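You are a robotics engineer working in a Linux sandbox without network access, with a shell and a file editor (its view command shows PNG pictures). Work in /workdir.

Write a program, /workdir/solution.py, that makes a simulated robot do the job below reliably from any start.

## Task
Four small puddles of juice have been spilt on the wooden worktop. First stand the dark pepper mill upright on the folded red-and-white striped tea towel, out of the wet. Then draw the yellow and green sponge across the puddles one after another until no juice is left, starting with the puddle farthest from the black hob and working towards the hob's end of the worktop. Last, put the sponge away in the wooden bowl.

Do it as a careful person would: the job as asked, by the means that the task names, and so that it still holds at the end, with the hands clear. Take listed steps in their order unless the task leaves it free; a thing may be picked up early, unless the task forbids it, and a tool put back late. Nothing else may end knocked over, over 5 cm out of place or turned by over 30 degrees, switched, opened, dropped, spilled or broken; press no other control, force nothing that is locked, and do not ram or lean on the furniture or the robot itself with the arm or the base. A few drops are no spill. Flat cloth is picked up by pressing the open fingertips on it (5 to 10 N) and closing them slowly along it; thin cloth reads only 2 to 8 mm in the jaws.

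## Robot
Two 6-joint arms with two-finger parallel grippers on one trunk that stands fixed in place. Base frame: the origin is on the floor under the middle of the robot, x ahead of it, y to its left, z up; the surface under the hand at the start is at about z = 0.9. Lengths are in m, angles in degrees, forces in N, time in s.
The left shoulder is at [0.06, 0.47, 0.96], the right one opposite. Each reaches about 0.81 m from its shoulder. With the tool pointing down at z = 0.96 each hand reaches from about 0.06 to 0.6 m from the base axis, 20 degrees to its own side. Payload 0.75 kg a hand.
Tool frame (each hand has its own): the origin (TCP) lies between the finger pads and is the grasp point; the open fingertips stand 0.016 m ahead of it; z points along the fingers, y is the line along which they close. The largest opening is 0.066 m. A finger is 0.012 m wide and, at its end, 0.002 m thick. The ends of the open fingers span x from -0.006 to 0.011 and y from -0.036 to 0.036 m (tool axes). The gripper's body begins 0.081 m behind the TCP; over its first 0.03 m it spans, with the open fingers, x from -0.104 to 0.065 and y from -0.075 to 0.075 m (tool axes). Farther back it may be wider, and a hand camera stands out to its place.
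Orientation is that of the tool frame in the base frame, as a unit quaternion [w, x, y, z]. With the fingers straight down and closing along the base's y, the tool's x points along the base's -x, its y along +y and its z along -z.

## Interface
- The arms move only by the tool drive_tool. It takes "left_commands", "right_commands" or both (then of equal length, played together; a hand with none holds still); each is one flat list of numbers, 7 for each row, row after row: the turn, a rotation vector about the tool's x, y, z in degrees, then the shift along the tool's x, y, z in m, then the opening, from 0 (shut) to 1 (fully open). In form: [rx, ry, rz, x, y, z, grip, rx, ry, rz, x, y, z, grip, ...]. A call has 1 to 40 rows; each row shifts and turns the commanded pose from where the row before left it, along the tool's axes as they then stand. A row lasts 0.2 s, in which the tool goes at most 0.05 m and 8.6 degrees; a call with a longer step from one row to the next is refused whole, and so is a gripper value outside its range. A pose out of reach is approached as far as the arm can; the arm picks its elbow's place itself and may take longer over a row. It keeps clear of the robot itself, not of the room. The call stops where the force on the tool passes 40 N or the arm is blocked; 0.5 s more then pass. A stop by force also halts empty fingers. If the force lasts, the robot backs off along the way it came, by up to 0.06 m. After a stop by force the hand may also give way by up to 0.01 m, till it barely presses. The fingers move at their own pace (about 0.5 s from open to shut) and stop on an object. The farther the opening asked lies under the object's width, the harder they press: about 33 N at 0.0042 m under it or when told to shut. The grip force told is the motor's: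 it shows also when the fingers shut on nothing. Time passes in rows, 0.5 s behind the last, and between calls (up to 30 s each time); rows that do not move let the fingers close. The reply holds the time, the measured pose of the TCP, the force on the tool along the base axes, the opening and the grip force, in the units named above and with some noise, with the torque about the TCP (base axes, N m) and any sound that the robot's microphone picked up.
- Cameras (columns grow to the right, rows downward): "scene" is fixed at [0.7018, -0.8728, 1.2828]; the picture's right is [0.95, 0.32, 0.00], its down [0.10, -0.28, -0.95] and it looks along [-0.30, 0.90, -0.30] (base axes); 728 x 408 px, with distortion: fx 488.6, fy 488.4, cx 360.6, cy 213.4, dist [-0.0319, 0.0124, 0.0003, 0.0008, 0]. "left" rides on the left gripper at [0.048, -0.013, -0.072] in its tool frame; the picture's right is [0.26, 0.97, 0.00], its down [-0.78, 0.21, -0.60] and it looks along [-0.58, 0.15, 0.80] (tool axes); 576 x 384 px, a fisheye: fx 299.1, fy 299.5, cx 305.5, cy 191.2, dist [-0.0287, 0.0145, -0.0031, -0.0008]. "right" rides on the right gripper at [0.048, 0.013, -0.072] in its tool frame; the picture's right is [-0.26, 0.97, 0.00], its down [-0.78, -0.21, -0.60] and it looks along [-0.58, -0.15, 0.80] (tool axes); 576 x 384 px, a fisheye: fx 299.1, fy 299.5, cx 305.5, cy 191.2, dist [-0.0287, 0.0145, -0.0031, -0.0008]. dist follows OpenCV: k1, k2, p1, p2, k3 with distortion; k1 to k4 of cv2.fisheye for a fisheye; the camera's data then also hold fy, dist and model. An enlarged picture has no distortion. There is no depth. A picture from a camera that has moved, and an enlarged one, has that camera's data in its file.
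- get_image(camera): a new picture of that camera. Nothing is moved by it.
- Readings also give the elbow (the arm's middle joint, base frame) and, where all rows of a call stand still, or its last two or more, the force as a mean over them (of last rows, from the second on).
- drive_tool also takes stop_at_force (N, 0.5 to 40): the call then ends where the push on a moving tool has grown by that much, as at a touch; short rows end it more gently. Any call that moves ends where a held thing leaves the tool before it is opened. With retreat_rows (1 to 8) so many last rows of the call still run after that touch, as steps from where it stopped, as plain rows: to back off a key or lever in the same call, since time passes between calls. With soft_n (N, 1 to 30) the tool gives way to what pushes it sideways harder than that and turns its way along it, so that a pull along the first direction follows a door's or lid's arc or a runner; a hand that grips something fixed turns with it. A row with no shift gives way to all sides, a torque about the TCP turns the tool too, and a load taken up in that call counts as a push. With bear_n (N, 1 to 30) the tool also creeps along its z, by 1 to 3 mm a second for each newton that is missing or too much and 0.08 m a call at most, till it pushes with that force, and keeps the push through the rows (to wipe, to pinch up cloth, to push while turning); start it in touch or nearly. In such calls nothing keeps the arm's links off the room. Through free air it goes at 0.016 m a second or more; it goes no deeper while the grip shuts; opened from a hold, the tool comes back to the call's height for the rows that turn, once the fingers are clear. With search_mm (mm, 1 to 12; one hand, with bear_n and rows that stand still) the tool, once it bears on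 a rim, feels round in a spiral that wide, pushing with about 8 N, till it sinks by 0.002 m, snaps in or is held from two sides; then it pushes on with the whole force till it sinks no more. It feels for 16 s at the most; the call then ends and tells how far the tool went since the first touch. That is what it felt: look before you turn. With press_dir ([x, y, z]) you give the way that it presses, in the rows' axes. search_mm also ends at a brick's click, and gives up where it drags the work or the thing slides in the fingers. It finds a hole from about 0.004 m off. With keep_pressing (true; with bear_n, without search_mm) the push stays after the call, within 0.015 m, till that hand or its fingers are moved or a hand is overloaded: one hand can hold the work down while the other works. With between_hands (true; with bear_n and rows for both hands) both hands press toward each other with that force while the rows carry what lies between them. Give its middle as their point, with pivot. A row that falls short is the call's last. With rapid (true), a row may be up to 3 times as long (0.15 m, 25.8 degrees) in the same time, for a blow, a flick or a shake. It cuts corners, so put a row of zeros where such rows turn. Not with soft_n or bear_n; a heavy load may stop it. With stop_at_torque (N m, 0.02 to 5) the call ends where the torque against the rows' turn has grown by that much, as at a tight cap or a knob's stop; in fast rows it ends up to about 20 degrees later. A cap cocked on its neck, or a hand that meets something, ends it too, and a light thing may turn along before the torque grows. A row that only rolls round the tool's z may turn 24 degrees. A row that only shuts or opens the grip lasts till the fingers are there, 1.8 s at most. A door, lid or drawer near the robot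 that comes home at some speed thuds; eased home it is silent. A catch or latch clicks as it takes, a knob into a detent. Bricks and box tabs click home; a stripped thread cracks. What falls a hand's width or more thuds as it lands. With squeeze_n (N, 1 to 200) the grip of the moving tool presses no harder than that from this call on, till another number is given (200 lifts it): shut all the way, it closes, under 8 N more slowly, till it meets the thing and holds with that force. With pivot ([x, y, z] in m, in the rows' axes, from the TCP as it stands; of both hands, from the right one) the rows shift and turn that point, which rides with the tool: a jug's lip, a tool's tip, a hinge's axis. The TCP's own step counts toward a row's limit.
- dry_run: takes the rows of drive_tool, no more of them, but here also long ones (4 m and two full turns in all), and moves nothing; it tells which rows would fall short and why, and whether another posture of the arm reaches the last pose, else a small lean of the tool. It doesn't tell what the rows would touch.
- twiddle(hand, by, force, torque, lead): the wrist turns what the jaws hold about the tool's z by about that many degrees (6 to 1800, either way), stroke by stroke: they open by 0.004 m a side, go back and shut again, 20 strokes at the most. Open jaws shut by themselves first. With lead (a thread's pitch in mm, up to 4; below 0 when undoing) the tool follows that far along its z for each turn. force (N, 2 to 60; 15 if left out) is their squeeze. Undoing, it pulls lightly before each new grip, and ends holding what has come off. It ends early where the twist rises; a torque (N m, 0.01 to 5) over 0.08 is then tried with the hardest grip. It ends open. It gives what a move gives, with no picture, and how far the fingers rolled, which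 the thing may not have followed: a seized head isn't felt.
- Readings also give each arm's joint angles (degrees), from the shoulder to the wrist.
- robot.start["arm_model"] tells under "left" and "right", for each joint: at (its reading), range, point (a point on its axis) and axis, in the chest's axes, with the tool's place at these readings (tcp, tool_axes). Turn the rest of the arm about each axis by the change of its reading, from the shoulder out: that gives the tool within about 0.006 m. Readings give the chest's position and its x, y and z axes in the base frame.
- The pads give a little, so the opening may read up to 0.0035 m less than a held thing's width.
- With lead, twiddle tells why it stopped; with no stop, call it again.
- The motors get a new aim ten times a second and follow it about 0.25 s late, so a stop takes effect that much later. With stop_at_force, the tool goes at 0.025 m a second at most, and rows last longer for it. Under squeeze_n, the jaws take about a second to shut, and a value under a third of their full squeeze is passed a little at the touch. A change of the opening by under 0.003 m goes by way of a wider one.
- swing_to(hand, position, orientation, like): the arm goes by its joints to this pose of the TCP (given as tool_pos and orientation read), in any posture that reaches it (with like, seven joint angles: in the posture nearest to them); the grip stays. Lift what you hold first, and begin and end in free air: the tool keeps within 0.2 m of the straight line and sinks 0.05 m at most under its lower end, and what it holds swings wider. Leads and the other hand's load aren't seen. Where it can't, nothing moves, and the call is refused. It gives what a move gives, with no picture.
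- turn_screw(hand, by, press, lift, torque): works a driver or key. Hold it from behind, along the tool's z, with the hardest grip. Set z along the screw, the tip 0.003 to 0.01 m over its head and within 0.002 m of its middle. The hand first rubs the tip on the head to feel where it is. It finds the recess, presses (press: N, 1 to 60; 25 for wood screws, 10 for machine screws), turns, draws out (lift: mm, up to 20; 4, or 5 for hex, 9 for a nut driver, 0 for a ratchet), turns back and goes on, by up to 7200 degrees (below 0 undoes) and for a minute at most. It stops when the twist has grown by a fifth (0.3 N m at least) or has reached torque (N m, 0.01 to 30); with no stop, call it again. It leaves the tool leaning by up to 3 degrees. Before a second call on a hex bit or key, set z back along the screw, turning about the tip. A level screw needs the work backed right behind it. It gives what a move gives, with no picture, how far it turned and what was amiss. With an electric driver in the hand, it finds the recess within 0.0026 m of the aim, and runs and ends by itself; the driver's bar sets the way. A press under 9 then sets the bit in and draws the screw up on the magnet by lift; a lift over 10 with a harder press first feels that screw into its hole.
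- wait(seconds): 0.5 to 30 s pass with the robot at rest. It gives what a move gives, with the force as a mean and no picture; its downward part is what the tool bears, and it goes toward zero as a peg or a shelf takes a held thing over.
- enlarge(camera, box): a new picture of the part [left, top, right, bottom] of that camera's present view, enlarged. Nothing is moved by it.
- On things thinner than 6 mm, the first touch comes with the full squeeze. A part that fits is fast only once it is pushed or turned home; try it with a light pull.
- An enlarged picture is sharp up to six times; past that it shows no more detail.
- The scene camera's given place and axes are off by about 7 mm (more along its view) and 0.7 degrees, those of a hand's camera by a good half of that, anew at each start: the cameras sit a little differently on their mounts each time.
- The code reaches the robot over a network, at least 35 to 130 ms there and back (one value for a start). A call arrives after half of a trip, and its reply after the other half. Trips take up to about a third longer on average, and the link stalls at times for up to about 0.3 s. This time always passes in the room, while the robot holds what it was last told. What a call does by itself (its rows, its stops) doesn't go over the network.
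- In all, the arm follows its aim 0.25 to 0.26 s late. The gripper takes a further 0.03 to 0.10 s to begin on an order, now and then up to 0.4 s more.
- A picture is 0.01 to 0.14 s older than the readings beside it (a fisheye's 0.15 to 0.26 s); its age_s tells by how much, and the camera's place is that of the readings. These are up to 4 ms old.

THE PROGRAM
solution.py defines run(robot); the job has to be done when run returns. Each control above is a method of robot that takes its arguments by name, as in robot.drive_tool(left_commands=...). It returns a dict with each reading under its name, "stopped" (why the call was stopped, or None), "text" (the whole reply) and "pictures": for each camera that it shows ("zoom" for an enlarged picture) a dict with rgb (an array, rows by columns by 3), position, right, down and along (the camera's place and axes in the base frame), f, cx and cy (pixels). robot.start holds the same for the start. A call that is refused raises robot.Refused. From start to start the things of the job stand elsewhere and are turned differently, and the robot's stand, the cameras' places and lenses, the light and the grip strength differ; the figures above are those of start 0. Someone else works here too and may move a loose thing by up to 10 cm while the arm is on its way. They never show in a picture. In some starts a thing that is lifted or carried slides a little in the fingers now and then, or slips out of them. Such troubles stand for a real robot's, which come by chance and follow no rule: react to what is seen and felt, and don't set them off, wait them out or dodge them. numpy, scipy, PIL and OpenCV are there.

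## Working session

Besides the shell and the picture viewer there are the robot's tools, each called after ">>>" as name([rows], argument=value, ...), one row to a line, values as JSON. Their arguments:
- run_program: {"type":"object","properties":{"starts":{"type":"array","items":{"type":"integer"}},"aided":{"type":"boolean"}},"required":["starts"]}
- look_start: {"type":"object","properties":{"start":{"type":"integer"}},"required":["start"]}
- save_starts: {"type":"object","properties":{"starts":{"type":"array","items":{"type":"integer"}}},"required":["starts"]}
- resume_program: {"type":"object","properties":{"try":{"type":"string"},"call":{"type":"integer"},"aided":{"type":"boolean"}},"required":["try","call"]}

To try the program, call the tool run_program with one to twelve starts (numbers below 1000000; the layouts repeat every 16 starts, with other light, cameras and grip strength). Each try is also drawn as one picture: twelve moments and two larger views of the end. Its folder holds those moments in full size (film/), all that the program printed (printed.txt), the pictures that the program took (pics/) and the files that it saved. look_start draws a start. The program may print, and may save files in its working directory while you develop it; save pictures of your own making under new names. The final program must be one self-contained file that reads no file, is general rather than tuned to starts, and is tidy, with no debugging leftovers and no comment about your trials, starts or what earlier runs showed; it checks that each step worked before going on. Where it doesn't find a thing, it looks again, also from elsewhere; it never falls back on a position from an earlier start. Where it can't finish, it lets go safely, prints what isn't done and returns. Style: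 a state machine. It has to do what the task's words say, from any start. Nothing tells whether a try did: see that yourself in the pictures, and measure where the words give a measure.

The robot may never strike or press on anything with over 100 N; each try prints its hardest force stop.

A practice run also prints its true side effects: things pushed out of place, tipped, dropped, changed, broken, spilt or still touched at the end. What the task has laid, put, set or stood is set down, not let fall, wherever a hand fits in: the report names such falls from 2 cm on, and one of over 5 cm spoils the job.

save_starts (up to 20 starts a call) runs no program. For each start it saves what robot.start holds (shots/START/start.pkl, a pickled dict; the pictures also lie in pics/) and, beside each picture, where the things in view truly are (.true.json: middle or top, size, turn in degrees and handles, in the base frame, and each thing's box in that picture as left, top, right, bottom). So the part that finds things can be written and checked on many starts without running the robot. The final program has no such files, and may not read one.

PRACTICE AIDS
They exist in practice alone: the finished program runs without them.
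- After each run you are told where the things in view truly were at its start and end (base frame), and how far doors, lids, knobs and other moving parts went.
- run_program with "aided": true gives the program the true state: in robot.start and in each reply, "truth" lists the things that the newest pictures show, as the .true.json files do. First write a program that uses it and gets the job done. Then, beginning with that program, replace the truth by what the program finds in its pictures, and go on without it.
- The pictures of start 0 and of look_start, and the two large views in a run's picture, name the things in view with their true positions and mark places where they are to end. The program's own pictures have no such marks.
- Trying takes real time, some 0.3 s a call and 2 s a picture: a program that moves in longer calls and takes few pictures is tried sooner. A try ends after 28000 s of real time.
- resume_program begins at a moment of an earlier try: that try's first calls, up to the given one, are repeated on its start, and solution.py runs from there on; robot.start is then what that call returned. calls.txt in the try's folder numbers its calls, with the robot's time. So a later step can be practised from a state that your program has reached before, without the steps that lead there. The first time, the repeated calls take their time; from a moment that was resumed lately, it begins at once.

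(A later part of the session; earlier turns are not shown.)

```bash
cd /workdir; cat src/30_worktop* src/40_arm*
```

```text
# ---------------------------------------------------------------- the worktop's grain as a map

class Worktop:
    """A top-down mosaic of the wood grain. A picture that is laid on it gives its camera's true pose."""

    STEP = 0.0015
    PATCH = 16

    def __init__(self):
        self.points = plane(WORK_CENTRE, WORK_REACH, self.STEP, TOP)
        self.total = np.zeros(self.points.shape[:2], np.float32)
        self.count = np.zeros_like(self.total)

    def grain(self, view):
        """The picture's grain as seen from above, evened out in contrast, and where it holds."""
        distance = np.linalg.norm(self.points - view.pose.p, axis=-1)
        sharp = distance ** 2 / max(view.pose.p[2] - TOP, 1e-3) / view.focal[0] < 0.006
        layers = np.dstack([np.log(view.green + view.blue), shrunk(view.wood(), 3)])
        shade, wood = cv2.split(view.sample(layers, self.points))
        valid = ((wood > 0.99) & sharp).astype(np.float32)

        def mean(image, sigma):
            return blur(image * valid, sigma) / (blur(valid, sigma) + 1e-6)

        detail = (mean(shade, 0.8) - mean(shade, 5)) * valid
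        return np.tanh(detail / (1.5 * np.sqrt(mean(detail ** 2, 8)) + 0.0045)), valid

    def matches(self, first, second, search):
        """Places of patches of the first grain, their places in the second, and each match's weight."""
        (a, valid_a), (b, valid_b) = first, second
        half, side = self.PATCH, 2 * self.PATCH + 1
        shared = cv2.blur(valid_a * valid_b, (side, side))
        energy = cv2.boxFilter(b * b, -1, (side, side), normalize=False)
        edge, found = half + search, []
        for i, j in np.argwhere(shared[edge:-edge:half, edge:-edge:half] > 0.7) * half + edge:
            patch = a[i - half:i + half + 1, j - half:j + half + 1]
            own = (patch * patch).sum() + 1e-6
            score = cv2.matchTemplate(b[i - edge:i + edge + 1, j - edge:j + edge + 1], patch, cv2.TM_CCORR)
            near = energy[i - search:i + search + 1, j - search:j + search + 1]
            score /= np.sqrt(own * np.maximum(0.3 * own, near))
            u, v = np.unravel_index(score.argmax(), score.shape)
            if score[u, v] < 0.55 or min(u, v) == 0 or max(u, v) == 2 * search:
                continue
            q = score[u - 1:u + 2, v - 1:v + 2]
            skew = (q[0, 2] + q[2, 0] - q[0, 0] - q[2, 2]) / 4
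            curve = np.array([[2 * q[1, 1] - q[0, 1] - q[2, 1], skew], [skew, 2 * q[1, 1] - q[1, 0] - q[1, 2]]])
            if np.linalg.eigvalsh(curve)[0] < 0.003:
                continue
            fine = np.linalg.solve(curve, [(q[2, 1] - q[0, 1]) / 2, (q[1, 2] - q[1, 0]) / 2])
            if np.abs(fine).max() < 1.5:
                shift = np.append(fine + [u - search, v - search], 0) * self.STEP
                weight = np.linalg.cholesky(curve / (1.05 - q[1, 1])).T / self.STEP
                found.append((self.points[i, j], self.points[i, j] + shift, weight))
        return found

    @staticmethod
    def adjust(poses, priors, pairs, slack):
        """Move the cameras till matched rays meet on the worktop. Returns the poses and each one's support.

        priors holds (pose, spread in m, spread in rad) for each camera, and pairs holds
        (camera, other camera, ray, other ray, weight) with the rays in the cameras' frames.
        """
        count = len(poses)
        if not pairs:
            return poses, np.zeros(count, int)
        one, two, ray_one, ray_two, weight = (np.array(column) for column in zip(*pairs))
        p, R = np.array([pose.p for pose in poses]), np.array([pose.R for pose in poses])
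        prior_p, prior_R = (np.array([prior[0][k] for prior in priors]) for k in (0, 1))
        firmness = np.repeat([prior[1:] for prior in priors], 3).astype(float) ** -2
        slots = np.hstack([one[:, None] * 6 + np.arange(6), two[:, None] * 6 + np.arange(6)])

        def landing(index, rays):
            ray = np.einsum("nij,nj->ni", R[index], rays)
            ray *= ((TOP - p[index, 2]) / ray[:, 2])[:, None]
            slide = np.eye(3)[:2] - (ray[:, :2] / ray[:, 2:])[:, :, None] * UP
            swing = np.cross(np.eye(3), ray[:, None]).transpose(0, 2, 1)
            return (p[index] + ray)[:, :2], np.concatenate([slide, slide @ swing], 2)

        for widening in np.maximum(1, np.linspace(4, -1.5, 15)):
            (a, slope_a), (b, slope_b) = landing(one, ray_one), landing(two, ray_two)
            miss = np.einsum("nij,nj->ni", weight, a - b)
            size = np.linalg.norm(miss, axis=1)
            trust = (1 + (size / (slack * widening)) ** 2) ** -2 / slack ** 2
            slope = weight @ np.concatenate([slope_a, -slope_b], 2)
            normal = np.diag(firmness)
            pull = firmness * np.hstack([p - prior_p, turn_of(R @ prior_R.transpose(0, 2, 1))]).ravel()
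            np.add.at(normal, (slots[:, :, None], slots[:, None]), np.einsum("n,nki,nkj->nij", trust, slope, slope))
            np.add.at(pull, slots, np.einsum("n,nki,nk->ni", trust, slope, miss))
            step = -np.linalg.solve(normal, pull).reshape(count, 6)
            p, R = p + step[:, :3], turn(step[:, 3:]) @ R
        good = size < 0.6
        support = np.bincount(np.r_[one[good], two[good]], minlength=count)
        return [Pose(*pose) for pose in zip(p, R)], support

    def join(self, views):
        """Make the poses of overlapping views agree with one another. Returns each view's support."""
        priors = [(view.given, 0.008, 0.06 if view.fisheye else 0.012) for view in views]
        for search, slack in ((30, 3.0), (14, 1.2), (5, 0.5)):
            grains = [self.grain(view) for view in views]
            pairs = [(i, j, views[i].pose.local(a), views[j].pose.local(b), weight)
                     for i, j in combinations(range(len(views)), 2)
                     for a, b, weight in self.matches(grains[i], grains[j], search)]
            poses, support = self.adjust([view.pose for view in views], priors, pairs, slack)
            for view, pose in zip(views, poses):
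                view.pose = pose
        return support

    def add(self, view):
        grain, valid = self.grain(view)
        self.total += grain
        self.count += valid

    def locate(self, view):
        """Correct a view's roughly known pose against the mosaic. Returns whether that worked."""
        mosaic = self.total / np.maximum(self.count, 1), (self.count > 0).astype(np.float32)
        above, guess = Pose(UP * (TOP + 1), np.eye(3)), view.pose
        priors = [(guess, 0.003, 0.012), (above, 1e-7, 1e-7)]
        for search, slack in ((10, 1.0), (4, 0.4)):
            pairs = [(0, 1, view.pose.local(a), above.local(b), weight)
                     for a, b, weight in self.matches(self.grain(view), mosaic, search)]
            (view.pose, _), support = self.adjust([view.pose, above], priors, pairs, slack)
        found = support[0] >= max(12, 0.6 * len(pairs))
        if not found:
            view.pose = guess
        return found


# ---------------------------------------------------------------- arms

class Setback(Exception):
    """A step did not work out."""


def wires(*lines):
    """Points along these lines in the tool's frame and along their mirror images in the other finger."""
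    points = np.concatenate([np.linspace(a, b, 5) for line in lines for a, b in zip(line, line[1:])])
    return np.concatenate([points, points * [1, -1, 1]])


class Arm:
    """One arm, driven in true poses: its reading errors are calibrated and its friction is led."""

    TIPS = np.array([[0.0095, -0.0328, 0.016], [0.0095, 0.0328, 0.016]])  # corners the camera sees
    HAND = wires([(0.011, 0.036, 0.016), (0.02, 0.06, -0.04), (0.025, 0.072, -0.081), (0.025, 0, -0.081)],
                 [(-0.006, 0.036, 0.016), (-0.025, 0.05, -0.06), (-0.025, 0.072, -0.081), (-0.025, 0, -0.081)],
                 [(0.025, 0.072, -0.081), (0.025, 0.072, -0.111), (0.03, 0.03, -0.12), (0.03, 0.03, -0.2)],
                 [(0.03, 0.01, -0.1), (0.065, 0.02, -0.095), (0.065, 0.02, -0.075)],
                 [(-0.025, 0.025, -0.11), (-0.13, 0.025, -0.09)])
    LINK_RADIUS = 0.03
    LONGEST = 0.596     # from shoulder to wrist
    ERROR_SPREAD = np.array([0.02, 0.006, 0.006, 0.06, 0.02, 0.015] + [0.005] * 3 + [0.007] * 3)

    def __init__(self, robot, name):
        self.robot, self.name = robot, name
        self.side = 1 if name == "left" else -1
        self.chain = Chain(robot.start["arm_model"][name], np.array(robot.start["chest position"]))
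        self.note(robot.start)
        self.given_mount = self.reading.inverse() @ View(robot.start["pictures"][name]).given
        self.errors = np.zeros(12)      # joint offsets, then shift and turn of the camera on its mount
        self.drift = np.zeros(3)        # what the last picture showed beyond them
        self.samples = []               # (pose read, its posture, the camera's true pose)
        self.tip_rays = self.fingers = None
        self.grip, self.load = 1.0, 0.0
        self.held = self.hold = None    # the shape in the fingers, and its pose in the tool's frame
        self.anchor()

    def note(self, reply):
        w, x, y, z = reply[self.name + "_orientation"]
        self.reading = Pose(np.array(reply[self.name + "_tool_pos"]), Rotation.from_quat([x, y, z, w]).as_matrix())
        self.gap = reply[self.name + "_finger_gap"]
        self.squeeze = reply[self.name + "_grasp_force"]
        self.joints = reply[self.name + "_joint angles"]

    def anchor(self):
        """Make the commanded pose a known one, since the rows of drive_tool only add to it."""
        for _ in range(4):
            self.aim, posture = self.reading, self.chain.posture(self.reading)
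            self.lag = self.trailing(posture, self.aim, 0)
            self.command = self.chain.bent(self.aim, -self.lag, posture)
            x, y, z, w = Rotation.from_matrix(self.command.R).as_quat().tolist()
            try:
                reply = self.robot.swing_to(hand=self.name, position=self.command.p.tolist(),
                                            orientation=[w, x, y, z], like=self.joints)
            except self.robot.Refused:
                dbg("anchor refused")
                return
            self.note(reply)
            if not reply["stopped"]:
                return

    # -- calibration

    def mount(self, errors):
        return Pose(self.given_mount.p + errors[6:9], turn(errors[9:]) @ self.given_mount.R)

    def true(self, reading):
        return self.chain.bent(reading, self.errors[:6]).shifted(self.drift)

    def as_read(self, pose):
        return self.chain.bent(pose.shifted(-self.drift), -self.errors[:6])

    @property
    def pose(self):
        return self.true(self.reading)

    def learn_fingers(self, views):
        """Find the open fingers, which stay dark in all pictures, and the corners of their tips."""
        light = blur(np.max([view.rgb.max(2) for view in views], 0), 0.6)
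        self.fingers = grown(light < 0.55 * np.percentile(light, 90), 3)
        fine, rays = cv2.resize(light, None, fx=4, fy=4), []
        for tip in self.TIPS:
            u, v = views[0].lens(self.given_mount.local(tip)).astype(int)
            window = fine[4 * (v - 40):4 * (v + 45), 4 * (u - 45):4 * (u + 45)]
            rows, columns = np.nonzero(blobs(window < np.percentile(window, [4, 90]).mean(), 1)[0])
            best = np.argmax(-0.6 * np.sign(tip[1]) * columns - rows)
            rays.append([u - 45.375 + columns[best] / 4, v - 40.375 + rows[best] / 4])
        self.tip_rays = views[0].lens, np.array(rays)

    def add_sample(self, view):
        reading = view.given @ self.given_mount.inverse()
        self.samples.append((reading, self.chain.posture(reading), view))

    def misfit(self, errors, placed=lambda pose: pose):
        """How badly these errors explain the cameras' true poses and the fingertips' pixels."""
        mount = self.mount(errors)
        lens, tips = self.tip_rays
        parts = [errors / self.ERROR_SPREAD, (lens(mount.local(self.TIPS)) - tips).ravel() / 1.2]
        for reading, posture, view in self.samples:
            model, seen = self.chain.bent(reading, errors[:6], posture) @ mount, placed(view.pose)
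            parts += [(seen.p - model.p) / 0.001, turn_of(seen.R @ model.R.T) / 0.003]
        return np.concatenate(parts)

    def snap(self):
        """A picture from this hand, posed by the calibration."""
        view = View(self.robot.get_image(camera=self.name)["pictures"][self.name])
        view.pose = self.true(view.given @ self.given_mount.inverse()) @ self.mount(self.errors)
        if self.fingers is not None:
            view.blind = self.fingers
        return view

    def look(self, worktop):
        """A picture from this hand, posed by the wood grain where it can be; that renews the calibration."""
        view = self.snap()
        if worktop.locate(view):
            self.add_sample(view)
            self.errors = least_squares(self.misfit, self.errors, loss="soft_l1", max_nfev=4).x
            model = self.chain.bent(self.samples[-1][0], self.errors[:6])
            self.drift = (view.pose @ self.mount(self.errors).inverse()).p - model.p
        return view

    # -- room to move

    def body(self, pose):
        """Balls that outline the arm and what it holds: their middles and radii."""
        shoulder, _, elbow, wrist = self.chain.posture(pose)[2][:4]
        links = np.concatenate([np.linspace(shoulder, elbow, 10), np.linspace(elbow, wrist, 10)])
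        points = [links, pose.place(self.HAND)]
        if self.held:
            points.append((pose @ self.hold).place(stack((*self.held.size[:3], 0.0))))
        points = np.concatenate(points)
        return points, self.LINK_RADIUS * (np.arange(len(points)) < len(links))

    def strain(self, pose):
        """0 in an easy posture, 1 at the edge of the reach or of a joint, or near a straight wrist."""
        stretch = self.chain.stretch(pose)
        roll, bend, twist = np.degrees(np.abs(self.chain.posture(pose)[0][3:]))
        return max(0.0, (stretch - 0.53) / 0.058, (0.25 - stretch) / 0.07,
                   (30 - bend) / 17, (bend - 105) / 15, (roll - 95) / 45, (twist - 120) / 40)

    def risk(self, pose, things):
        """The strain, or if that is worse the nearness to things: 1 at a finger's width."""
        points, radii = self.body(pose)
        room = min((thing.clearance(points) - radii).min() for thing in things) if things else 1.0
        return max(self.strain(pose), (0.022 - room) / 0.012)

    def eased(self, pose):
        """The pose, steepened and drawn in as far as an easy posture asks for."""
        inward = -level(heading_of(self.chain.wrist(pose) - self.chain.shoulder))
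        options = [Pose.aimed(pose.p + back * inward, pose.heading, max(pose.tilt - steeper, 0))
                   for back, steeper in sorted(product(np.arange(0, 0.25, 0.015), range(0, 40, 6)),
                                               key=lambda change: change[0] + 0.003 * change[1])]
        return next((option for option in options if self.strain(option) < 0.75), pose)

    def route(self, goal, things):
        """The lowest way to a pose that keeps clear of things and of awkward postures."""
        start = self.true(self.aim)
        allowed = max(1.0, self.risk(start, things), self.risk(goal, things))

        def raised(pose, z):
            return self.eased(Pose.aimed(at_height(pose.p, max(z, pose.p[2])), pose.heading, min(pose.tilt, 35)))

        def excess(way):
            return sum(max(0.0, self.risk(a.toward(b, share), things) - allowed - 0.05)
                       for a, b in zip([start] + way, way) for share in np.linspace(0, 1, 14))

        ways = [[goal]] + [[raised(start, z), raised(goal, z), goal] for z in (0.97, 1.01, 1.06, 1.11, 1.17)]
        return min(ways, key=excess)

    # -- motion

    def trailing(self, posture, pose, direction, share=1.0):
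        """How far the joints rest from their commands (rad) after turning in these directions."""
        _, axes, pivots = posture
        out = np.cross(axes[1], UP)
        elbow, wrist, tool = (np.array([pivots[2], pivots[3], pose.p]) - pivots[0]) @ out
        weight = 0.5 * elbow + 0.5 * wrist + (0.3 + 2.0 * self.load) * tool
        sag = np.array([0, 0.35 + 2.0 * weight, 0.54 + self.load, 0, self.load, 0])
        friction = np.array([0.2, 0.35 + 1.8 * weight, 0.6, 0.4, 0.35, 0.35])
        return np.radians(sag - direction * friction * share)

    def send(self, commands, **options):
        """Drive through commanded poses. Returns whether nothing stopped the arm."""
        rows, last = [], self.command
        for command in commands:
            distance, angle = last.apart(command)
            count = int(max(distance / 0.048, angle / 8.2)) + 1
            for part in [last.toward(command, (i + 1) / count) for i in range(count)]:
                step = last.inverse() @ part
                rows.append([*np.degrees(turn_of(step.R)).tolist(), *step.p.tolist(), float(self.grip)])
                last = part
        self.command = last
        for first in range(0, len(rows), 40):
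            flat = [number for row in rows[first:first + 40] for number in row]
            reply = self.robot.drive_tool(**{self.name + "_commands": flat}, **options)
            self.note(reply)
            if reply["stopped"] or "out of reach" in reply["text"]:
                self.anchor()
                return False
        return True

    def follow(self, path, pause=0, **options):
        """Drive through true poses, one a row, leading each joint by what it will trail."""
        angles, commands = self.chain.posture(self.aim)[0], []
        for pose in path:
            self.aim = self.chain.drawn_in(self.as_read(pose), self.LONGEST)
            posture = self.chain.posture(self.aim)
            step, angles = posture[0] - angles, posture[0]
            moving = np.clip(np.abs(step) / np.radians(0.12), 0, 1)
            self.lag += moving * (self.trailing(posture, self.aim, np.sign(step)) - self.lag)
            commands.append(self.chain.bent(self.aim, -self.lag, posture))
        return self.send(commands + commands[-1:] * pause, **options)

    def line(self, poses, speed):
        """Poses, one a row, on straight lines through these, easing into and out of each."""
        path, last = [], self.true(self.aim)
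        for pose in poses:
            distance, angle = last.apart(pose)
            count = int(max(distance, angle * 0.004) / (speed * ROW_TIME)) + 2
            shares = np.arange(1, count + 1) / count
            path += [last.toward(pose, s - 0.09 * np.sin(2 * np.pi * s)) for s in shares]
            last = pose
        return path

    def move(self, *poses, speed=0.12, pause=0):
        """Go through these poses. Friction alone can stop a stretched arm, so it is tried once more, slowly."""
        for pose in poses:
            for pace in (speed, speed / 2):
                arrived = self.follow(self.line([pose], pace), pause * (pose is poses[-1]))
                if self.held and not self.gripping:
                    raise Setback(f"the {self.held.name} slipped out of the fingers")
                if arrived:
                    break
            else:
                raise Setback(f"the {self.name} arm was stopped")

    def set_down(self, pose, deepest=0.024):
        """Sink in small steps from just above this pose till what is held stands. Returns whether it does."""
        offsets = []
        for depth in np.arange(-0.018, deepest, 0.003):
            self.move(pose.shifted(-depth * UP), speed=0.04)
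            offsets.append(self.pose.p[2] - pose.p[2] + depth)
            dbg("down", depth, offsets[-1])
            if offsets[-1] > min(offsets) + 0.0045:
                return True
        return False

    def settle(self, pose, within=(0.003, 0.001, 0.003), rounds=6):
        """In free air, correct the hand till it is this near the pose (along, across, up)."""
        frame = np.array([level(pose.heading), pose.R[:, 1], UP])
        for _ in range(rounds):
            if np.all(np.abs(frame @ (self.pose.p - pose.p)) <= within):
                return True
            self.aim = self.as_read(pose)
            posture, now = self.chain.posture(self.aim), self.chain.posture(self.reading)[0]
            short, self.lag = posture[0] - now, now - self.chain.posture(self.command)[0]
            edge = self.trailing(posture, self.aim, np.sign(short), 0.8)
            stuck = (np.abs(short) > np.radians(0.05)) & (short * (self.lag - edge) > 0)
            self.lag[stuck] = edge[stuck]
            self.send([self.chain.bent(self.aim, -self.lag, posture)] * 2)
        return bool(np.all(np.abs(frame @ (self.pose.p - pose.p)) <= within))

    def set_grip(self, opening, **options):
        self.grip = opening / OPENING
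        for _ in range(4):
            if self.send([self.command], **options):
                break

    @property
    def gripping(self):
        return self.squeeze > 2.0 and self.gap > 0.01

    def take(self, thing, squeeze, load):
        """Close on a thing with this force. Returns whether it is held."""
        self.set_grip(0.0, squeeze_n=squeeze)
        self.send([self.command] * 3)
        dbg("took", self.gap, self.squeeze)
        if self.gripping:
            askew = 0.0 if thing.shape.round else wrapped(thing.yaw - self.pose.heading, 180)
            thing = thing._replace(yaw=self.pose.heading + askew)
            self.held, self.hold, self.load = thing.shape, self.pose.inverse() @ thing.pose, load
        return self.gripping

    def carried(self):
        """Where the held thing is."""
        foot = self.pose @ self.hold
        return Sighting(self.held, foot.p, heading_of(foot.R[:, 0]))

    def holding(self, foot):
        """The tool's pose that gives the held thing this one."""
        return foot @ self.hold.inverse()

    def let_go(self):
        self.held, self.load = None, 0.0
        if self.grip < 1:
            self.set_grip(OPENING)


def calibrate(arms, worktop, views, others):
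    """Fit both arms' errors to overlapping pictures, and lay those down as the worktop's map."""
    for arm in arms:
        arm.learn_fingers(views[arm])
        for view in views[arm]:
            view.blind = arm.fingers
    everything = [view for arm in arms for view in views[arm]] + others
    joined = [view for view, support in zip(everything, worktop.join(everything)) if support >= 30]
    for arm in arms:
        arm.samples = []
        for view in views[arm]:
            if view in joined:
                arm.add_sample(view)
    if min(len(arm.samples) for arm in arms) < 3:
        return False

    def placing(x):
        """The joined pictures may still lie shifted, turned and scaled on the worktop as a whole."""
        middle, R = at_height(WORK_CENTRE, TOP), turn(x[2] * UP)
        return lambda pose: Pose(middle + [x[0], x[1], 0] + (1 + x[3]) * R @ (pose.p - middle), R @ pose.R)

    def misfit(x):
        return np.concatenate([arm.misfit(errors, placing(x)) for arm, errors in zip(arms, x[4:].reshape(-1, 12))])

    fit = least_squares(misfit, np.zeros(4 + 12 * len(arms)), loss="soft_l1", x_scale=0.01).x
    for arm, errors in zip(arms, fit[4:].reshape(-1, 12)):
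        arm.errors = errors
    for view in joined:
        view.pose = placing(fit)(view.pose)
        worktop.add(view)
    return True
```

```bash
cd /workdir; cat src/50_find* src/55_plan*
```

```text
# ---------------------------------------------------------------- finding things

def ramp(value, low, high):
    return np.clip((value - low) / (high - low), 0, 1)


def darkness(view):
    red, green, _ = view.tones
    return ramp(np.maximum(red, green - 0.2), -0.5, -1.9)


def greenness(view):
    red, green, _ = view.tones
    return ramp(green - red, 0.3, 0.75)


def green_or_yellow(view):
    red, green, blue = view.tones
    return (green > red) & (2 * green - red - blue > 0.3) & ~view.blind


def brownness(view):
    red, green, blue = view.tones
    return ramp(red - blue, 0.12, 0.45) * ramp(green - red, 0.15, 0.0) * ramp(red, -1.0, -0.6)


def stripes(view):
    """Red, and what lies between it."""
    red, green, blue = view.tones
    redness = ramp(red - green, 0.3, 0.65) * ramp(red, -1.3, -0.9) * ramp(blue - green, -0.15, 0.1)
    return cv2.morphologyEx(redness * ~view.blind, cv2.MORPH_CLOSE, disc(13))


def stack(*layers):
    """Corners of a convex body made of level rounded rectangles: (length, width, corner radius, height)."""
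    arc = np.radians(np.arange(0, 360, 10) + 5)
    rim = np.stack([np.cos(arc), np.sin(arc)], -1)
    return np.concatenate([np.c_[np.sign(rim) * [a / 2 - r, b / 2 - r] + r * rim, np.full(len(arc), z)]
                           for a, b, r, z in layers])


def round_stack(*layers):
    return stack(*[(2 * r, 2 * r, r, z) for r, z in layers])


class Shape(NamedTuple):
    """A kind of thing: the room it takes, and the corners and colour of the part that is looked for."""
    name: str
    size: tuple         # length, width, corner radius, height
    corners: np.ndarray
    colour: Callable
    shaded: float = 0.0     # below this height its outline is lost in its shadow

    @property
    def height(self):
        return self.size[3]

    @property
    def round(self):
        return self.size[0] == 2 * self.size[2]


class Sighting(NamedTuple):
    shape: Shape
    p: np.ndarray       # the middle of its foot
    yaw: float          # the heading of its long axis
    quality: float = 0.0

    @property
    def pose(self):
        return Pose(self.p, turn(np.radians(self.yaw) * UP))

    def beside(self, points):
        """How far points lie outside its footprint."""
        length, width, radius, _ = self.shape.size
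        over = np.abs(self.pose.local(points)[..., :2]) - [length / 2 - radius, width / 2 - radius]
        return np.linalg.norm(np.maximum(over, 0), axis=-1) + np.minimum(over.max(-1), 0) - radius

    def envelope(self, margin):
        length, width, radius, height = self.shape.size
        return self.pose.place(stack(*[(length + 2 * margin, width + 2 * margin, radius + margin, z)
                                       for z in (0.0, height + margin)]))

    def clearance(self, points):
        return np.maximum(self.beside(points), points[..., 2] - self.p[2] - self.shape.height)


MILL = Shape("pepper mill", (0.06, 0.06, 0.03, 0.13),
             round_stack((0.0294, 0.0813), (0.0294, 0.127), (0.0275, 0.129)), darkness)
TOWEL = Shape("tea towel", (0.155, 0.155, 0.005, 0.017),
              stack((0.146, 0.146, 0.005, 0.006), (0.144, 0.144, 0.005, 0.014)), stripes)
SPONGE = Shape("sponge", (0.09, 0.06, 0.008, 0.032),
               stack((0.089, 0.059, 0.008, 0.026), (0.089, 0.059, 0.008, 0.032)), greenness)
TUMBLED_SPONGES = [Shape("sponge", (length, width, 0.008, height),       # upside down, on its side, on its end
                         stack((length, width, 0.006, 0.002), (length, width, 0.006, height)), green_or_yellow)
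                   for length, width, height in ((0.09, 0.06, 0.032), (0.09, 0.032, 0.06), (0.06, 0.032, 0.09))]
BOWL = Shape("bowl", (0.15, 0.15, 0.075, 0.062),
             round_stack((0.035, 0.0), (0.055, 0.015), (0.068, 0.038), (0.073, 0.061)), brownness, 0.05)


def outline(corners, eye, count=72):
    """Points evenly along a convex body's outline as seen from eye, and the outward normals there."""
    along = unit(corners.mean(0) - eye)
    right = unit(np.cross(along, UP + [1e-3, 0, 0]))
    seen = (corners - eye) @ np.array([right, np.cross(along, right), along]).T
    flat = seen[:, :2] / np.maximum(seen[:, 2:], 1e-3)
    hull = cv2.convexHull(flat.astype(np.float32), returnPoints=False).ravel()
    hull = np.append(hull, hull[0])
    length = np.append(0, np.cumsum(np.linalg.norm(np.diff(flat[hull], axis=0), axis=1)))
    marks = (np.arange(count) + 0.5) * length[-1] / count
    edge = np.searchsorted(length, marks) - 1
    a, b = corners[hull[edge]], corners[hull[edge + 1]]
    points = a + (b - a) * ((marks - length[edge]) / (length[edge + 1] - length[edge]))[:, None]
    normals = unit(np.cross(b - a, points - eye))
    return points, normals * np.sign(((points - corners.mean(0)) * normals).sum(1))[:, None]


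def edges_near(view, image, points, normals, reach):
    """How far out along each normal the image drops, whether it does so, and whether that can be seen."""
    offsets = np.linspace(-1.5 * reach, 1.5 * reach, 31)
    line = points[:, None] + offsets[:, None] * normals[:, None]
    profile = view.sample(image, line)
    drop = profile[:, :-4] - profile[:, 4:]
    peak = np.argmax(drop * (1 - 0.3 * (offsets[2:-2] / reach) ** 2), 1)[:, None]
    weight = np.maximum(drop, 0) ** 2 * (np.abs(np.arange(27) - peak) <= 4) + 1e-12
    found = profile[:, :12].max(1) - profile[:, -12:].min(1) > 0.25
    seen = view.sees(line)[:, 4:-4].all(1)
    return (weight @ offsets[2:-2]) / weight.sum(1), found & seen & (drop.max(1) > 0.08), seen


def fit_outline(guess, views, images):
    """Slide and turn a thing on its level till its outline lies on the pictures' edges."""
    shape = guess.shape
    for reach in np.geomspace(0.18 * shape.size[1] + 0.004, 0.004, 5).tolist() + [0.004]:
        rows, fill, total = [], [], 0
        for view, image in zip(views, images):
            corners = guess.pose.place(shape.corners)
            pixel = np.linalg.norm(corners.mean(0) - view.pose.p) / view.focal[0]
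            points, normals = outline(corners, view.pose.p)
            shift, found, seen = edges_near(view, image, points, normals, max(reach, 3 * pixel))
            seen &= points[:, 2] - guess.p[2] > shape.shaded
            swing = (np.cross(UP, points - guess.p) * normals).sum(1) * (not shape.round)
            rows.append(np.c_[normals[:, :2], swing, shift][found & seen] / (0.0006 + pixel))
            fill += list(view.sample(image, (0.7 * points + 0.3 * corners.mean(0))[None])[0, seen])
            total += seen.sum()
        rows = np.concatenate(rows)
        if len(rows) < 15:
            return guess._replace(quality=0.0)
        step = np.zeros(3)
        for softness in (400 * reach, 200 * reach, 150 * reach):
            weight = 1 / (1 + ((rows[:, 3] - rows[:, :3] @ step) / softness) ** 2)
            normal = rows[:, :3].T * weight @ rows[:, :3] + np.diag([100.0, 100.0, 0.3]) ** 2
            step = np.linalg.solve(normal, rows[:, :3].T * weight @ rows[:, 3])
        matched = (np.abs(rows[:, 3] - rows[:, :3] @ step) < 1.5).sum()
        guess = Sighting(shape, guess.p + [step[0], step[1], 0], guess.yaw + np.degrees(step[2]),
                         float(matched / max(total, 40) * np.mean(fill)))
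    return guess


def within_reach(points):
    return np.all(np.abs(points[..., :2] - WORK_CENTRE) < WORK_REACH, -1)


def find(shape, views, centre=WORK_CENTRE, reach=WORK_REACH, base=TOP):
    """The best place for a thing of this shape on the level base, or None. Right at centre a faint match will do."""
    images = [shape.colour(view) for view in views]
    grid = plane(centre, reach, 0.006, base)
    middle = shape.corners.mean(0)
    radius = np.abs(shape.corners[:, 1]).max()
    core = [middle + 0.6 * radius * level(angle) for angle in range(0, 360, 60)]
    ring = [middle + 1.9 * radius * level(angle) for angle in range(0, 360, 45)]
    score, seen = np.zeros(grid.shape[:2]), np.zeros(grid.shape[:2])
    for view, image in zip(views, images):
        layers = np.dstack([image * ~view.blind, ~view.blind])
        inside, outside = (np.mean([view.sample(layers, grid + p) for p in part], 0) for part in (core, ring))
        score += inside[..., 0] - 0.6 * outside[..., 0] * inside[..., 1]
        seen += inside[..., 1]
    score /= seen + 0.4
    peaks = (score >= cv2.dilate(score, disc(4))) & (score > 0.15) & within_reach(grid)
    places = [at_height(centre, base), *grid[peaks][np.argsort(-score[peaks])][:5]]
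    fits = [fit_outline(Sighting(shape, place, yaw), views, images)
            for place in places for yaw in ((0,) if shape.round else range(0, 180, 36))]
    best = max(fits, key=lambda fit: fit.quality)
    fits += [fit_outline(best._replace(p=best.p + 0.008 * level(angle)), views, images) for angle in range(0, 360, 90)]
    best = max(fits, key=lambda fit: fit.quality)
    dbg("find", shape.name, len(views), best.p.round(4), round(best.yaw), round(best.quality, 2))
    return best if within_reach(best.p) and best.quality >= (0.22 if span(best.p, centre) < 0.01 else 0.35) else None


def mill_drop(view, mill):
    """How far a held mill hangs under its supposed place, by the edge between its black head and the bright band."""
    facing, heights = heading_of(view.pose.p - mill.p), np.arange(0.01, 0.11, 0.001)
    side = [MILL.corners[:, 0].max() * level(facing + angle) for angle in range(-24, 25, 6)]
    light = np.median(view.sample(np.log(view.red), mill.p + heights[:, None, None] * UP + side), 1)
    contrast = [light[i - 6:i - 1].min() - light[i + 2:i + 16].max() for i in range(6, len(light) - 16)]
    dbg("band", max(contrast), MILL.corners[0, 2] - heights[6 + np.argmax(contrast)])
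    return MILL.corners[0, 2] - heights[6 + np.argmax(contrast)] if max(contrast) > 0.6 else 0.0


def sponge_stayed(views, near):
    """Whether between two pictures the sponge has kept its place near this point, and not ridden with the camera."""
    def overlap(first, second):
        return (np.sum(first & second) + 40) / (np.sum(first | second) + 40)

    def on_level(depth):
        grid = plane(near, 0.07, 0.002, near[2] - depth)
        seen = views[0].sees(grid) & views[1].sees(grid)
        return overlap(*(seen & (view.sample(greenness(view), grid) > 0.5) for view in views))

    in_picture = overlap(*(np.any(blobs(shrunk(green_or_yellow(view), 2), 1)[:1], 0) for view in views))
    dbg("overlap", max(map(on_level, (0.0, 0.006, 0.012))), in_picture)
    return in_picture < 0.7 and max(map(on_level, (0.0, 0.006, 0.012))) > 0.85


def standing_out(view, weights, least, grid, step):
    """Where on a level grid this mix of the tones exceeds that of the wood around, and where wood is seen."""
    red, green, blue = view.tones
    plain = ~view.blind & (red > -0.45) & (np.abs(green - red) < 0.3) & (blue - red < 0.35)
    tint, seen = cv2.split(view.sample(np.dstack([np.dstack(view.tones) @ weights, shrunk(plain, 2)]), grid))
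    seen = seen > 0.99
    if not seen.any():
        return seen, seen
    tint = np.where(seen, tint - np.median(tint[seen]), 0)
    around = cv2.medianBlur(np.clip(128 + 200 * tint, 0, 255).astype(np.uint8), 2 * int(0.045 / step) + 1)
    return binary_fill_holes(seen & (tint - (around - 128.0) / 200 > least)), seen


def find_puddles(views, things):
    """The points of each puddle, the plainest first. Views agree on it, and dry wood lies all round it."""
    step = 0.002
    grid = plane(WORK_CENTRE, WORK_REACH, step, TOP)
    yellower = (-0.8, 1.8, -1.0), 0.085
    wet, plain, seen = np.sum([(*standing_out(view, *yellower, grid, step), view.sees(grid)) for view in views], 0)
    agreed = binary_fill_holes(shrunk(grown((wet >= 2) & (wet >= 0.25 * plain), 2), 2))
    found = []
    for part in blobs(grown(shrunk(agreed, 3), 5) & agreed, 0.0005 / step ** 2):
        ring = grown(part, 9) & ~grown(part, 3)
        dry = (plain - wet)[ring].sum() / seen[ring].sum()
        puddle = grid[part]
        if dry > 0.7 and np.ptp(puddle, axis=0).max() < 0.085 and all(
                thing.beside(puddle.mean(0)) > 0.02 for thing in things):
            found.append((dry * plain[part].sum() / seen[part].sum(), puddle))
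    dbg("puddles", [(round(s, 2), p.mean(0)[:2].round(3).tolist(), len(p) * 4) for s, p in found])
    return [puddle for _, puddle in sorted(found, key=lambda entry: -entry[0])]


def juice_left(view, puddle):
    """The points about a puddle that are still wet, not merely damp; None if not all of it is in view."""
    step = 0.001
    grid = plane(puddle.mean(0), 0.08, step, TOP)
    distance = KDTree(puddle).query(grid)[0]
    duller = (-1.0, 0.3, -0.13), 0.07
    wet, seen = standing_out(view, *duller, grid, step)
    if seen[distance < 0.003].mean() < 0.95:
        return None
    parts = blobs(wet & (distance < 0.012), 8)
    return np.concatenate([grid[:0, 0]] + [grid[part] for part in parts if shrunk(part, 1).any()])


def find_hob(views):
    """The middle of the largest black patch between the worktop's two ends, or None."""
    grid = plane((0.9, 0.0), (0.6, 1.3), 0.01, TOP + 0.01)

    def layers(view):
        red, green, blue = view.tones
        wood = (red > -0.45) & (np.abs(green - red) < 0.15) & (np.abs(blue - red) < 0.3)
        return cv2.split(view.sample(np.dstack([red < -0.7, wood, np.ones_like(wood)]) * ~view.blind[..., None], grid))

    dark, wood, seen = np.sum([layers(view) for view in views], 0)
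    front = grid[:, 0, 0] < WORK_CENTRE[0] + 0.2
    wooden = (wood > 0.5 * seen)[front].mean(0, keepdims=True) > 0.45
    between_ends = np.any(blobs(shrunk(grown(wooden, 8), 10), 1)[:1], 0)
    black = blobs(shrunk((dark > 0.6 * seen) & (seen > 0.9) & between_ends, 4), 40)
    dbg("black", [(grid[part].mean(0)[:2].round(2).tolist(), int(part.sum())) for part in black])
    return grid[black[0]].mean(0) if black else None
# ---------------------------------------------------------------- choosing poses

MILL_GRIP_HEIGHT = 0.063    # on the jar, under the head that turns
SPONGE_GRIP_HEIGHT = 0.028
SPONGE_SQUEEZE = 9          # N, which does not wring it out
PRESSING_HEIGHT = 0.044     # the fingertips dent the sponge's top
SHOVING_GAP = 0.042
WORST_RISK = 1.15           # of a pose that is still tried


def cheapest(options):
    return min(options, key=lambda option: option[0])


def bearing(arm, point):
    return heading_of(point - arm.chain.shoulder)


def vantage(arm, target, swing=0.0, distance=0.3, farthest=0.42):
    """A high pose on the arm's own side from which its camera sees the target between the fingers."""
    out = np.clip(span(target, arm.chain.shoulder) - distance, 0.24, farthest)
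    point = at_height(arm.chain.shoulder + out * level(bearing(arm, target) + swing), TOP + 0.25)
    point[0] = max(point[0], 0.22)
    tilt = np.degrees(np.arctan2(span(point, target) + 0.07, 0.3)) - 26
    return arm.eased(Pose.aimed(point, heading_of(target - point), np.clip(tilt, 0, 35)))


def plan_mill_grip(arm, mill, things):
    def option(swing, tilt):
        heading = bearing(arm, mill.p) + swing
        pose = Pose.aimed(mill.p + MILL_GRIP_HEIGHT * UP - 0.001 * level(heading), heading, tilt)
        return max(arm.risk(pose, things), 0.6) + abs(swing) / 200 + tilt / 100, pose

    return cheapest(option(swing, tilt) for swing in range(-20, 21, 10) for tilt in (42, 48, 54))[1]


def plan_mill_place(arm, towel, things):
    """The pose of the held mill's foot on the towel."""
    def option(swing):
        foot = Sighting(MILL, towel.p + TOWEL.height * UP, bearing(arm, towel.p) + swing).pose
        return max(arm.risk(arm.holding(foot), things), 0.6) + abs(swing) / 200, foot

    return cheapest(option(swing) for swing in range(-60, 61, 10))[1]


def sponge_grips(arm, sponge, wiping_reach):
    """Cost and pose of each way to hold the sponge across its width, given how far it has to be put out."""
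    radial = bearing(arm, sponge.p)
    along = radial + wrapped(sponge.yaw - radial, 180)
    for tilt, offset in product((38, 46, 54), (0.008, 0.015, 0.022)):
        pose = Pose.aimed(sponge.p + SPONGE_GRIP_HEIGHT * UP - offset * level(along), along, tilt)
        outmost = at_height(arm.chain.shoulder + (wiping_reach - offset - 0.032) * level(0), pose.p[2])
        wiping = (arm.chain.stretch(Pose.aimed(outmost, 0, tilt)) - 0.53) / 0.058
        yield max(wiping, 0.3) + tilt / 100 + 8 * offset, pose


def plan_sponge_grip(arm, sponge, things, wiping_reach):
    """The risk of the best grip, and its pose."""
    def option(cost, pose):
        risk = arm.risk(pose, things)
        return cost + max(risk, 0.5), risk, pose

    return cheapest(option(*grip) for grip in sponge_grips(arm, sponge, wiping_reach))[1:]


def plan_straddle(arm, grip, sponge, things):
    """The way down to a grip on the sponge, which is all but as wide as the open jaws.

    The hand rolls so that one fingertip gets down beside the sponge first. That one pushes the sponge
    along while the hand rolls back, which leaves all the play to the other as it passes the edge.
    """
    def option(side):
        tip, across = Pose(np.array([0.011, -side * OPENING / 2, 0.016]), np.eye(3)), side * grip.R[:, 1]
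        way = [Pose(at_height((grip @ tip).p + nudge * across, TOP + sponge.shape.height + height),
                    turn(np.radians(side * roll) * level(grip.heading)) @ grip.R) @ tip.inverse()
               for nudge, height, roll in ((-0.004, 0.01, 13), (-0.004, -0.005, 13),
                                           (0.0, -0.006, 11), (0.0058, -0.007, 0))]
        return (max(0.8 - 0.1 * side, *(arm.risk(pose, things) for pose in way)),
                way + [grip.shifted(0.004 * across)])

    return cheapest(option(side) for side in (1, -1))[1]


def plan_shove(arms, wiper, sponge, things, juice, wiping_reach):
    """How to drag and twist the sponge by its top to where the wiper can grip it: arm, first and last pose."""
    def room(point):
        return np.array([thing.beside(point) for thing in things] + [span(point, spot) - 0.03 for spot in juice])

    goals, least = [], np.minimum(0.065, room(sponge.p) - 0.002)
    for shift in plane((0, 0), 0.09, 0.03, 0.0).reshape(-1, 3):
        if all(np.all(room(sponge.p + share * shift) > least) for share in np.linspace(0.25, 1, 4)):
            for swing in (-20, 0, 20):
                twist = wrapped(bearing(wiper, sponge.p + shift) + swing - sponge.yaw, 180)
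                for part in (twist, twist / 2):
                    goal = sponge._replace(p=sponge.p + shift, yaw=sponge.yaw + part)
                    risk = wiper.risk(cheapest(sponge_grips(wiper, goal, wiping_reach))[1], things)
                    if np.linalg.norm(shift) > 0.01 or abs(part) > 10:
                        goals.append((max(risk, 0.5) + 3 * np.linalg.norm(shift) + abs(part) / 500, goal))
    options = []
    for arm, swing, tilt, offset in product(arms, range(-40, 41, 10), (50, 57, 64), (0.008, 0.018)):
        heading = bearing(arm, sponge.p) + swing
        first = Pose.aimed(sponge.p + PRESSING_HEIGHT * UP - offset * level(heading), heading, tilt)
        first_risk = arm.risk(first, things)
        if first_risk < 1:
            hold = sponge.pose.inverse() @ first
            edge = sponge.beside(first.place([(0.008, y * SHOVING_GAP, 0.016) for y in (-0.5, 0.5)])).max()
            own = 70 * max(edge + 0.016, 0) + 5 * offset + tilt / 500 + 0.3 * (arm is not wiper)
            for cost, goal in sorted(goals, key=lambda entry: entry[0])[:40]:
                last = goal.pose @ hold
                risk = max(first_risk, *(arm.risk(first.toward(last, share), things) for share in (0.5, 1)))
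                if risk < 1:
                    options.append((cost + own + 0.6 * max(risk, 0.5), arm, first, last))
    return cheapest(options)[1:] if options else None


def plan_stroke(arm, juice, later, things):
    """The ends of a sideways stroke that covers this juice and spares the later puddles."""
    middle = at_height(juice.mean(0), TOP)
    later = np.concatenate([juice[:0], *later])
    tool = arm.hold.inverse()

    def end(foot, heading, side):
        """The farthest place to one side that the sponge may go to."""
        for run in (0.055, 0.04, 0.025, 0.01, -0.005):
            sponge = Sighting(SPONGE, foot + side * run * level(heading + 90), heading)
            pose = sponge.pose @ tool
            risk = arm.risk(pose, things)
            spared = sponge.beside(later).min(initial=1.0) > 0.004
            if spared and risk < max(1.0, arm.strain(pose) + 1e-6) and risk < WORST_RISK:
                break
        return run, risk + 0.5 * (not spared), pose

    def option(swing, back):
        heading = bearing(arm, middle) + swing
        foot = middle - back * level(heading)
        margin = SPONGE.size[0] / 2 - np.abs((juice - foot) @ level(heading)).max()
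        (run_a, risk_a, a), (run_b, risk_b, b) = end(foot, heading, 1), end(foot, heading, -1)
        cost = (max(risk_a, risk_b, 0.5) + 40 * max(0.016 - margin, 0) - 4 * (run_a + run_b)
                + 20 * max(0.06 - run_a - run_b, 0) + abs(heading - arm.pose.heading) / 300)
        return (cost, a, b) if run_a >= run_b else (cost, b, a)

    return cheapest(option(swing, back) for swing in range(-50, 51, 10) for back in (0, 0.006, 0.012, 0.018))[1:]


def plan_withdrawal(arm, puddle, things):
    """Where to hold the sponge so that the other hand has a clear view of a puddle."""
    tool = arm.hold.inverse()

    def option(direction, swing):
        foot = puddle.mean(0) + 0.14 * level(direction) + 0.03 * UP
        pose = Sighting(SPONGE, foot, bearing(arm, foot) + swing).pose @ tool
        return (max(arm.risk(pose, things), 0.6) + abs(direction + 120) / 200
                + abs(pose.heading - arm.pose.heading) / 100), pose

    return cheapest(option(direction, swing) for direction in range(-135, 46, 15) for swing in range(-40, 41, 10))[1]


def plan_release(arm, bowl):
    """The pose that has the sponge just above its bed in the bowl and the open hand clear of the wall."""
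    wall = np.linspace((0.055, 0.015), (0.073, 0.06), 12)
    held_tilt = arm.hold.inverse().tilt

    def option(swing, steeper, higher):
        pose = Pose.aimed(bowl.p, bearing(arm, bowl.p) + swing, held_tilt - steeper)
        middle = (pose @ arm.hold).place(SPONGE.height / 2 * UP)
        pose = pose.shifted(bowl.p + (0.046 + higher) * UP - middle)
        hand = pose.place(arm.HAND) - bowl.p
        room = KDTree(wall).query(np.c_[np.hypot(hand[:, 0], hand[:, 1]), hand[:, 2]])[0].min()
        return max(arm.strain(pose), 0.6, (0.022 - room) / 0.011) + 25 * higher + steeper / 60 + abs(swing) / 300, pose

    return cheapest(option(swing, steeper, higher) for swing in range(-40, 41, 20)
                    for steeper in (0, 6, 12, 18, 24) for higher in (0, 0.003, 0.006, 0.009))[1]
```

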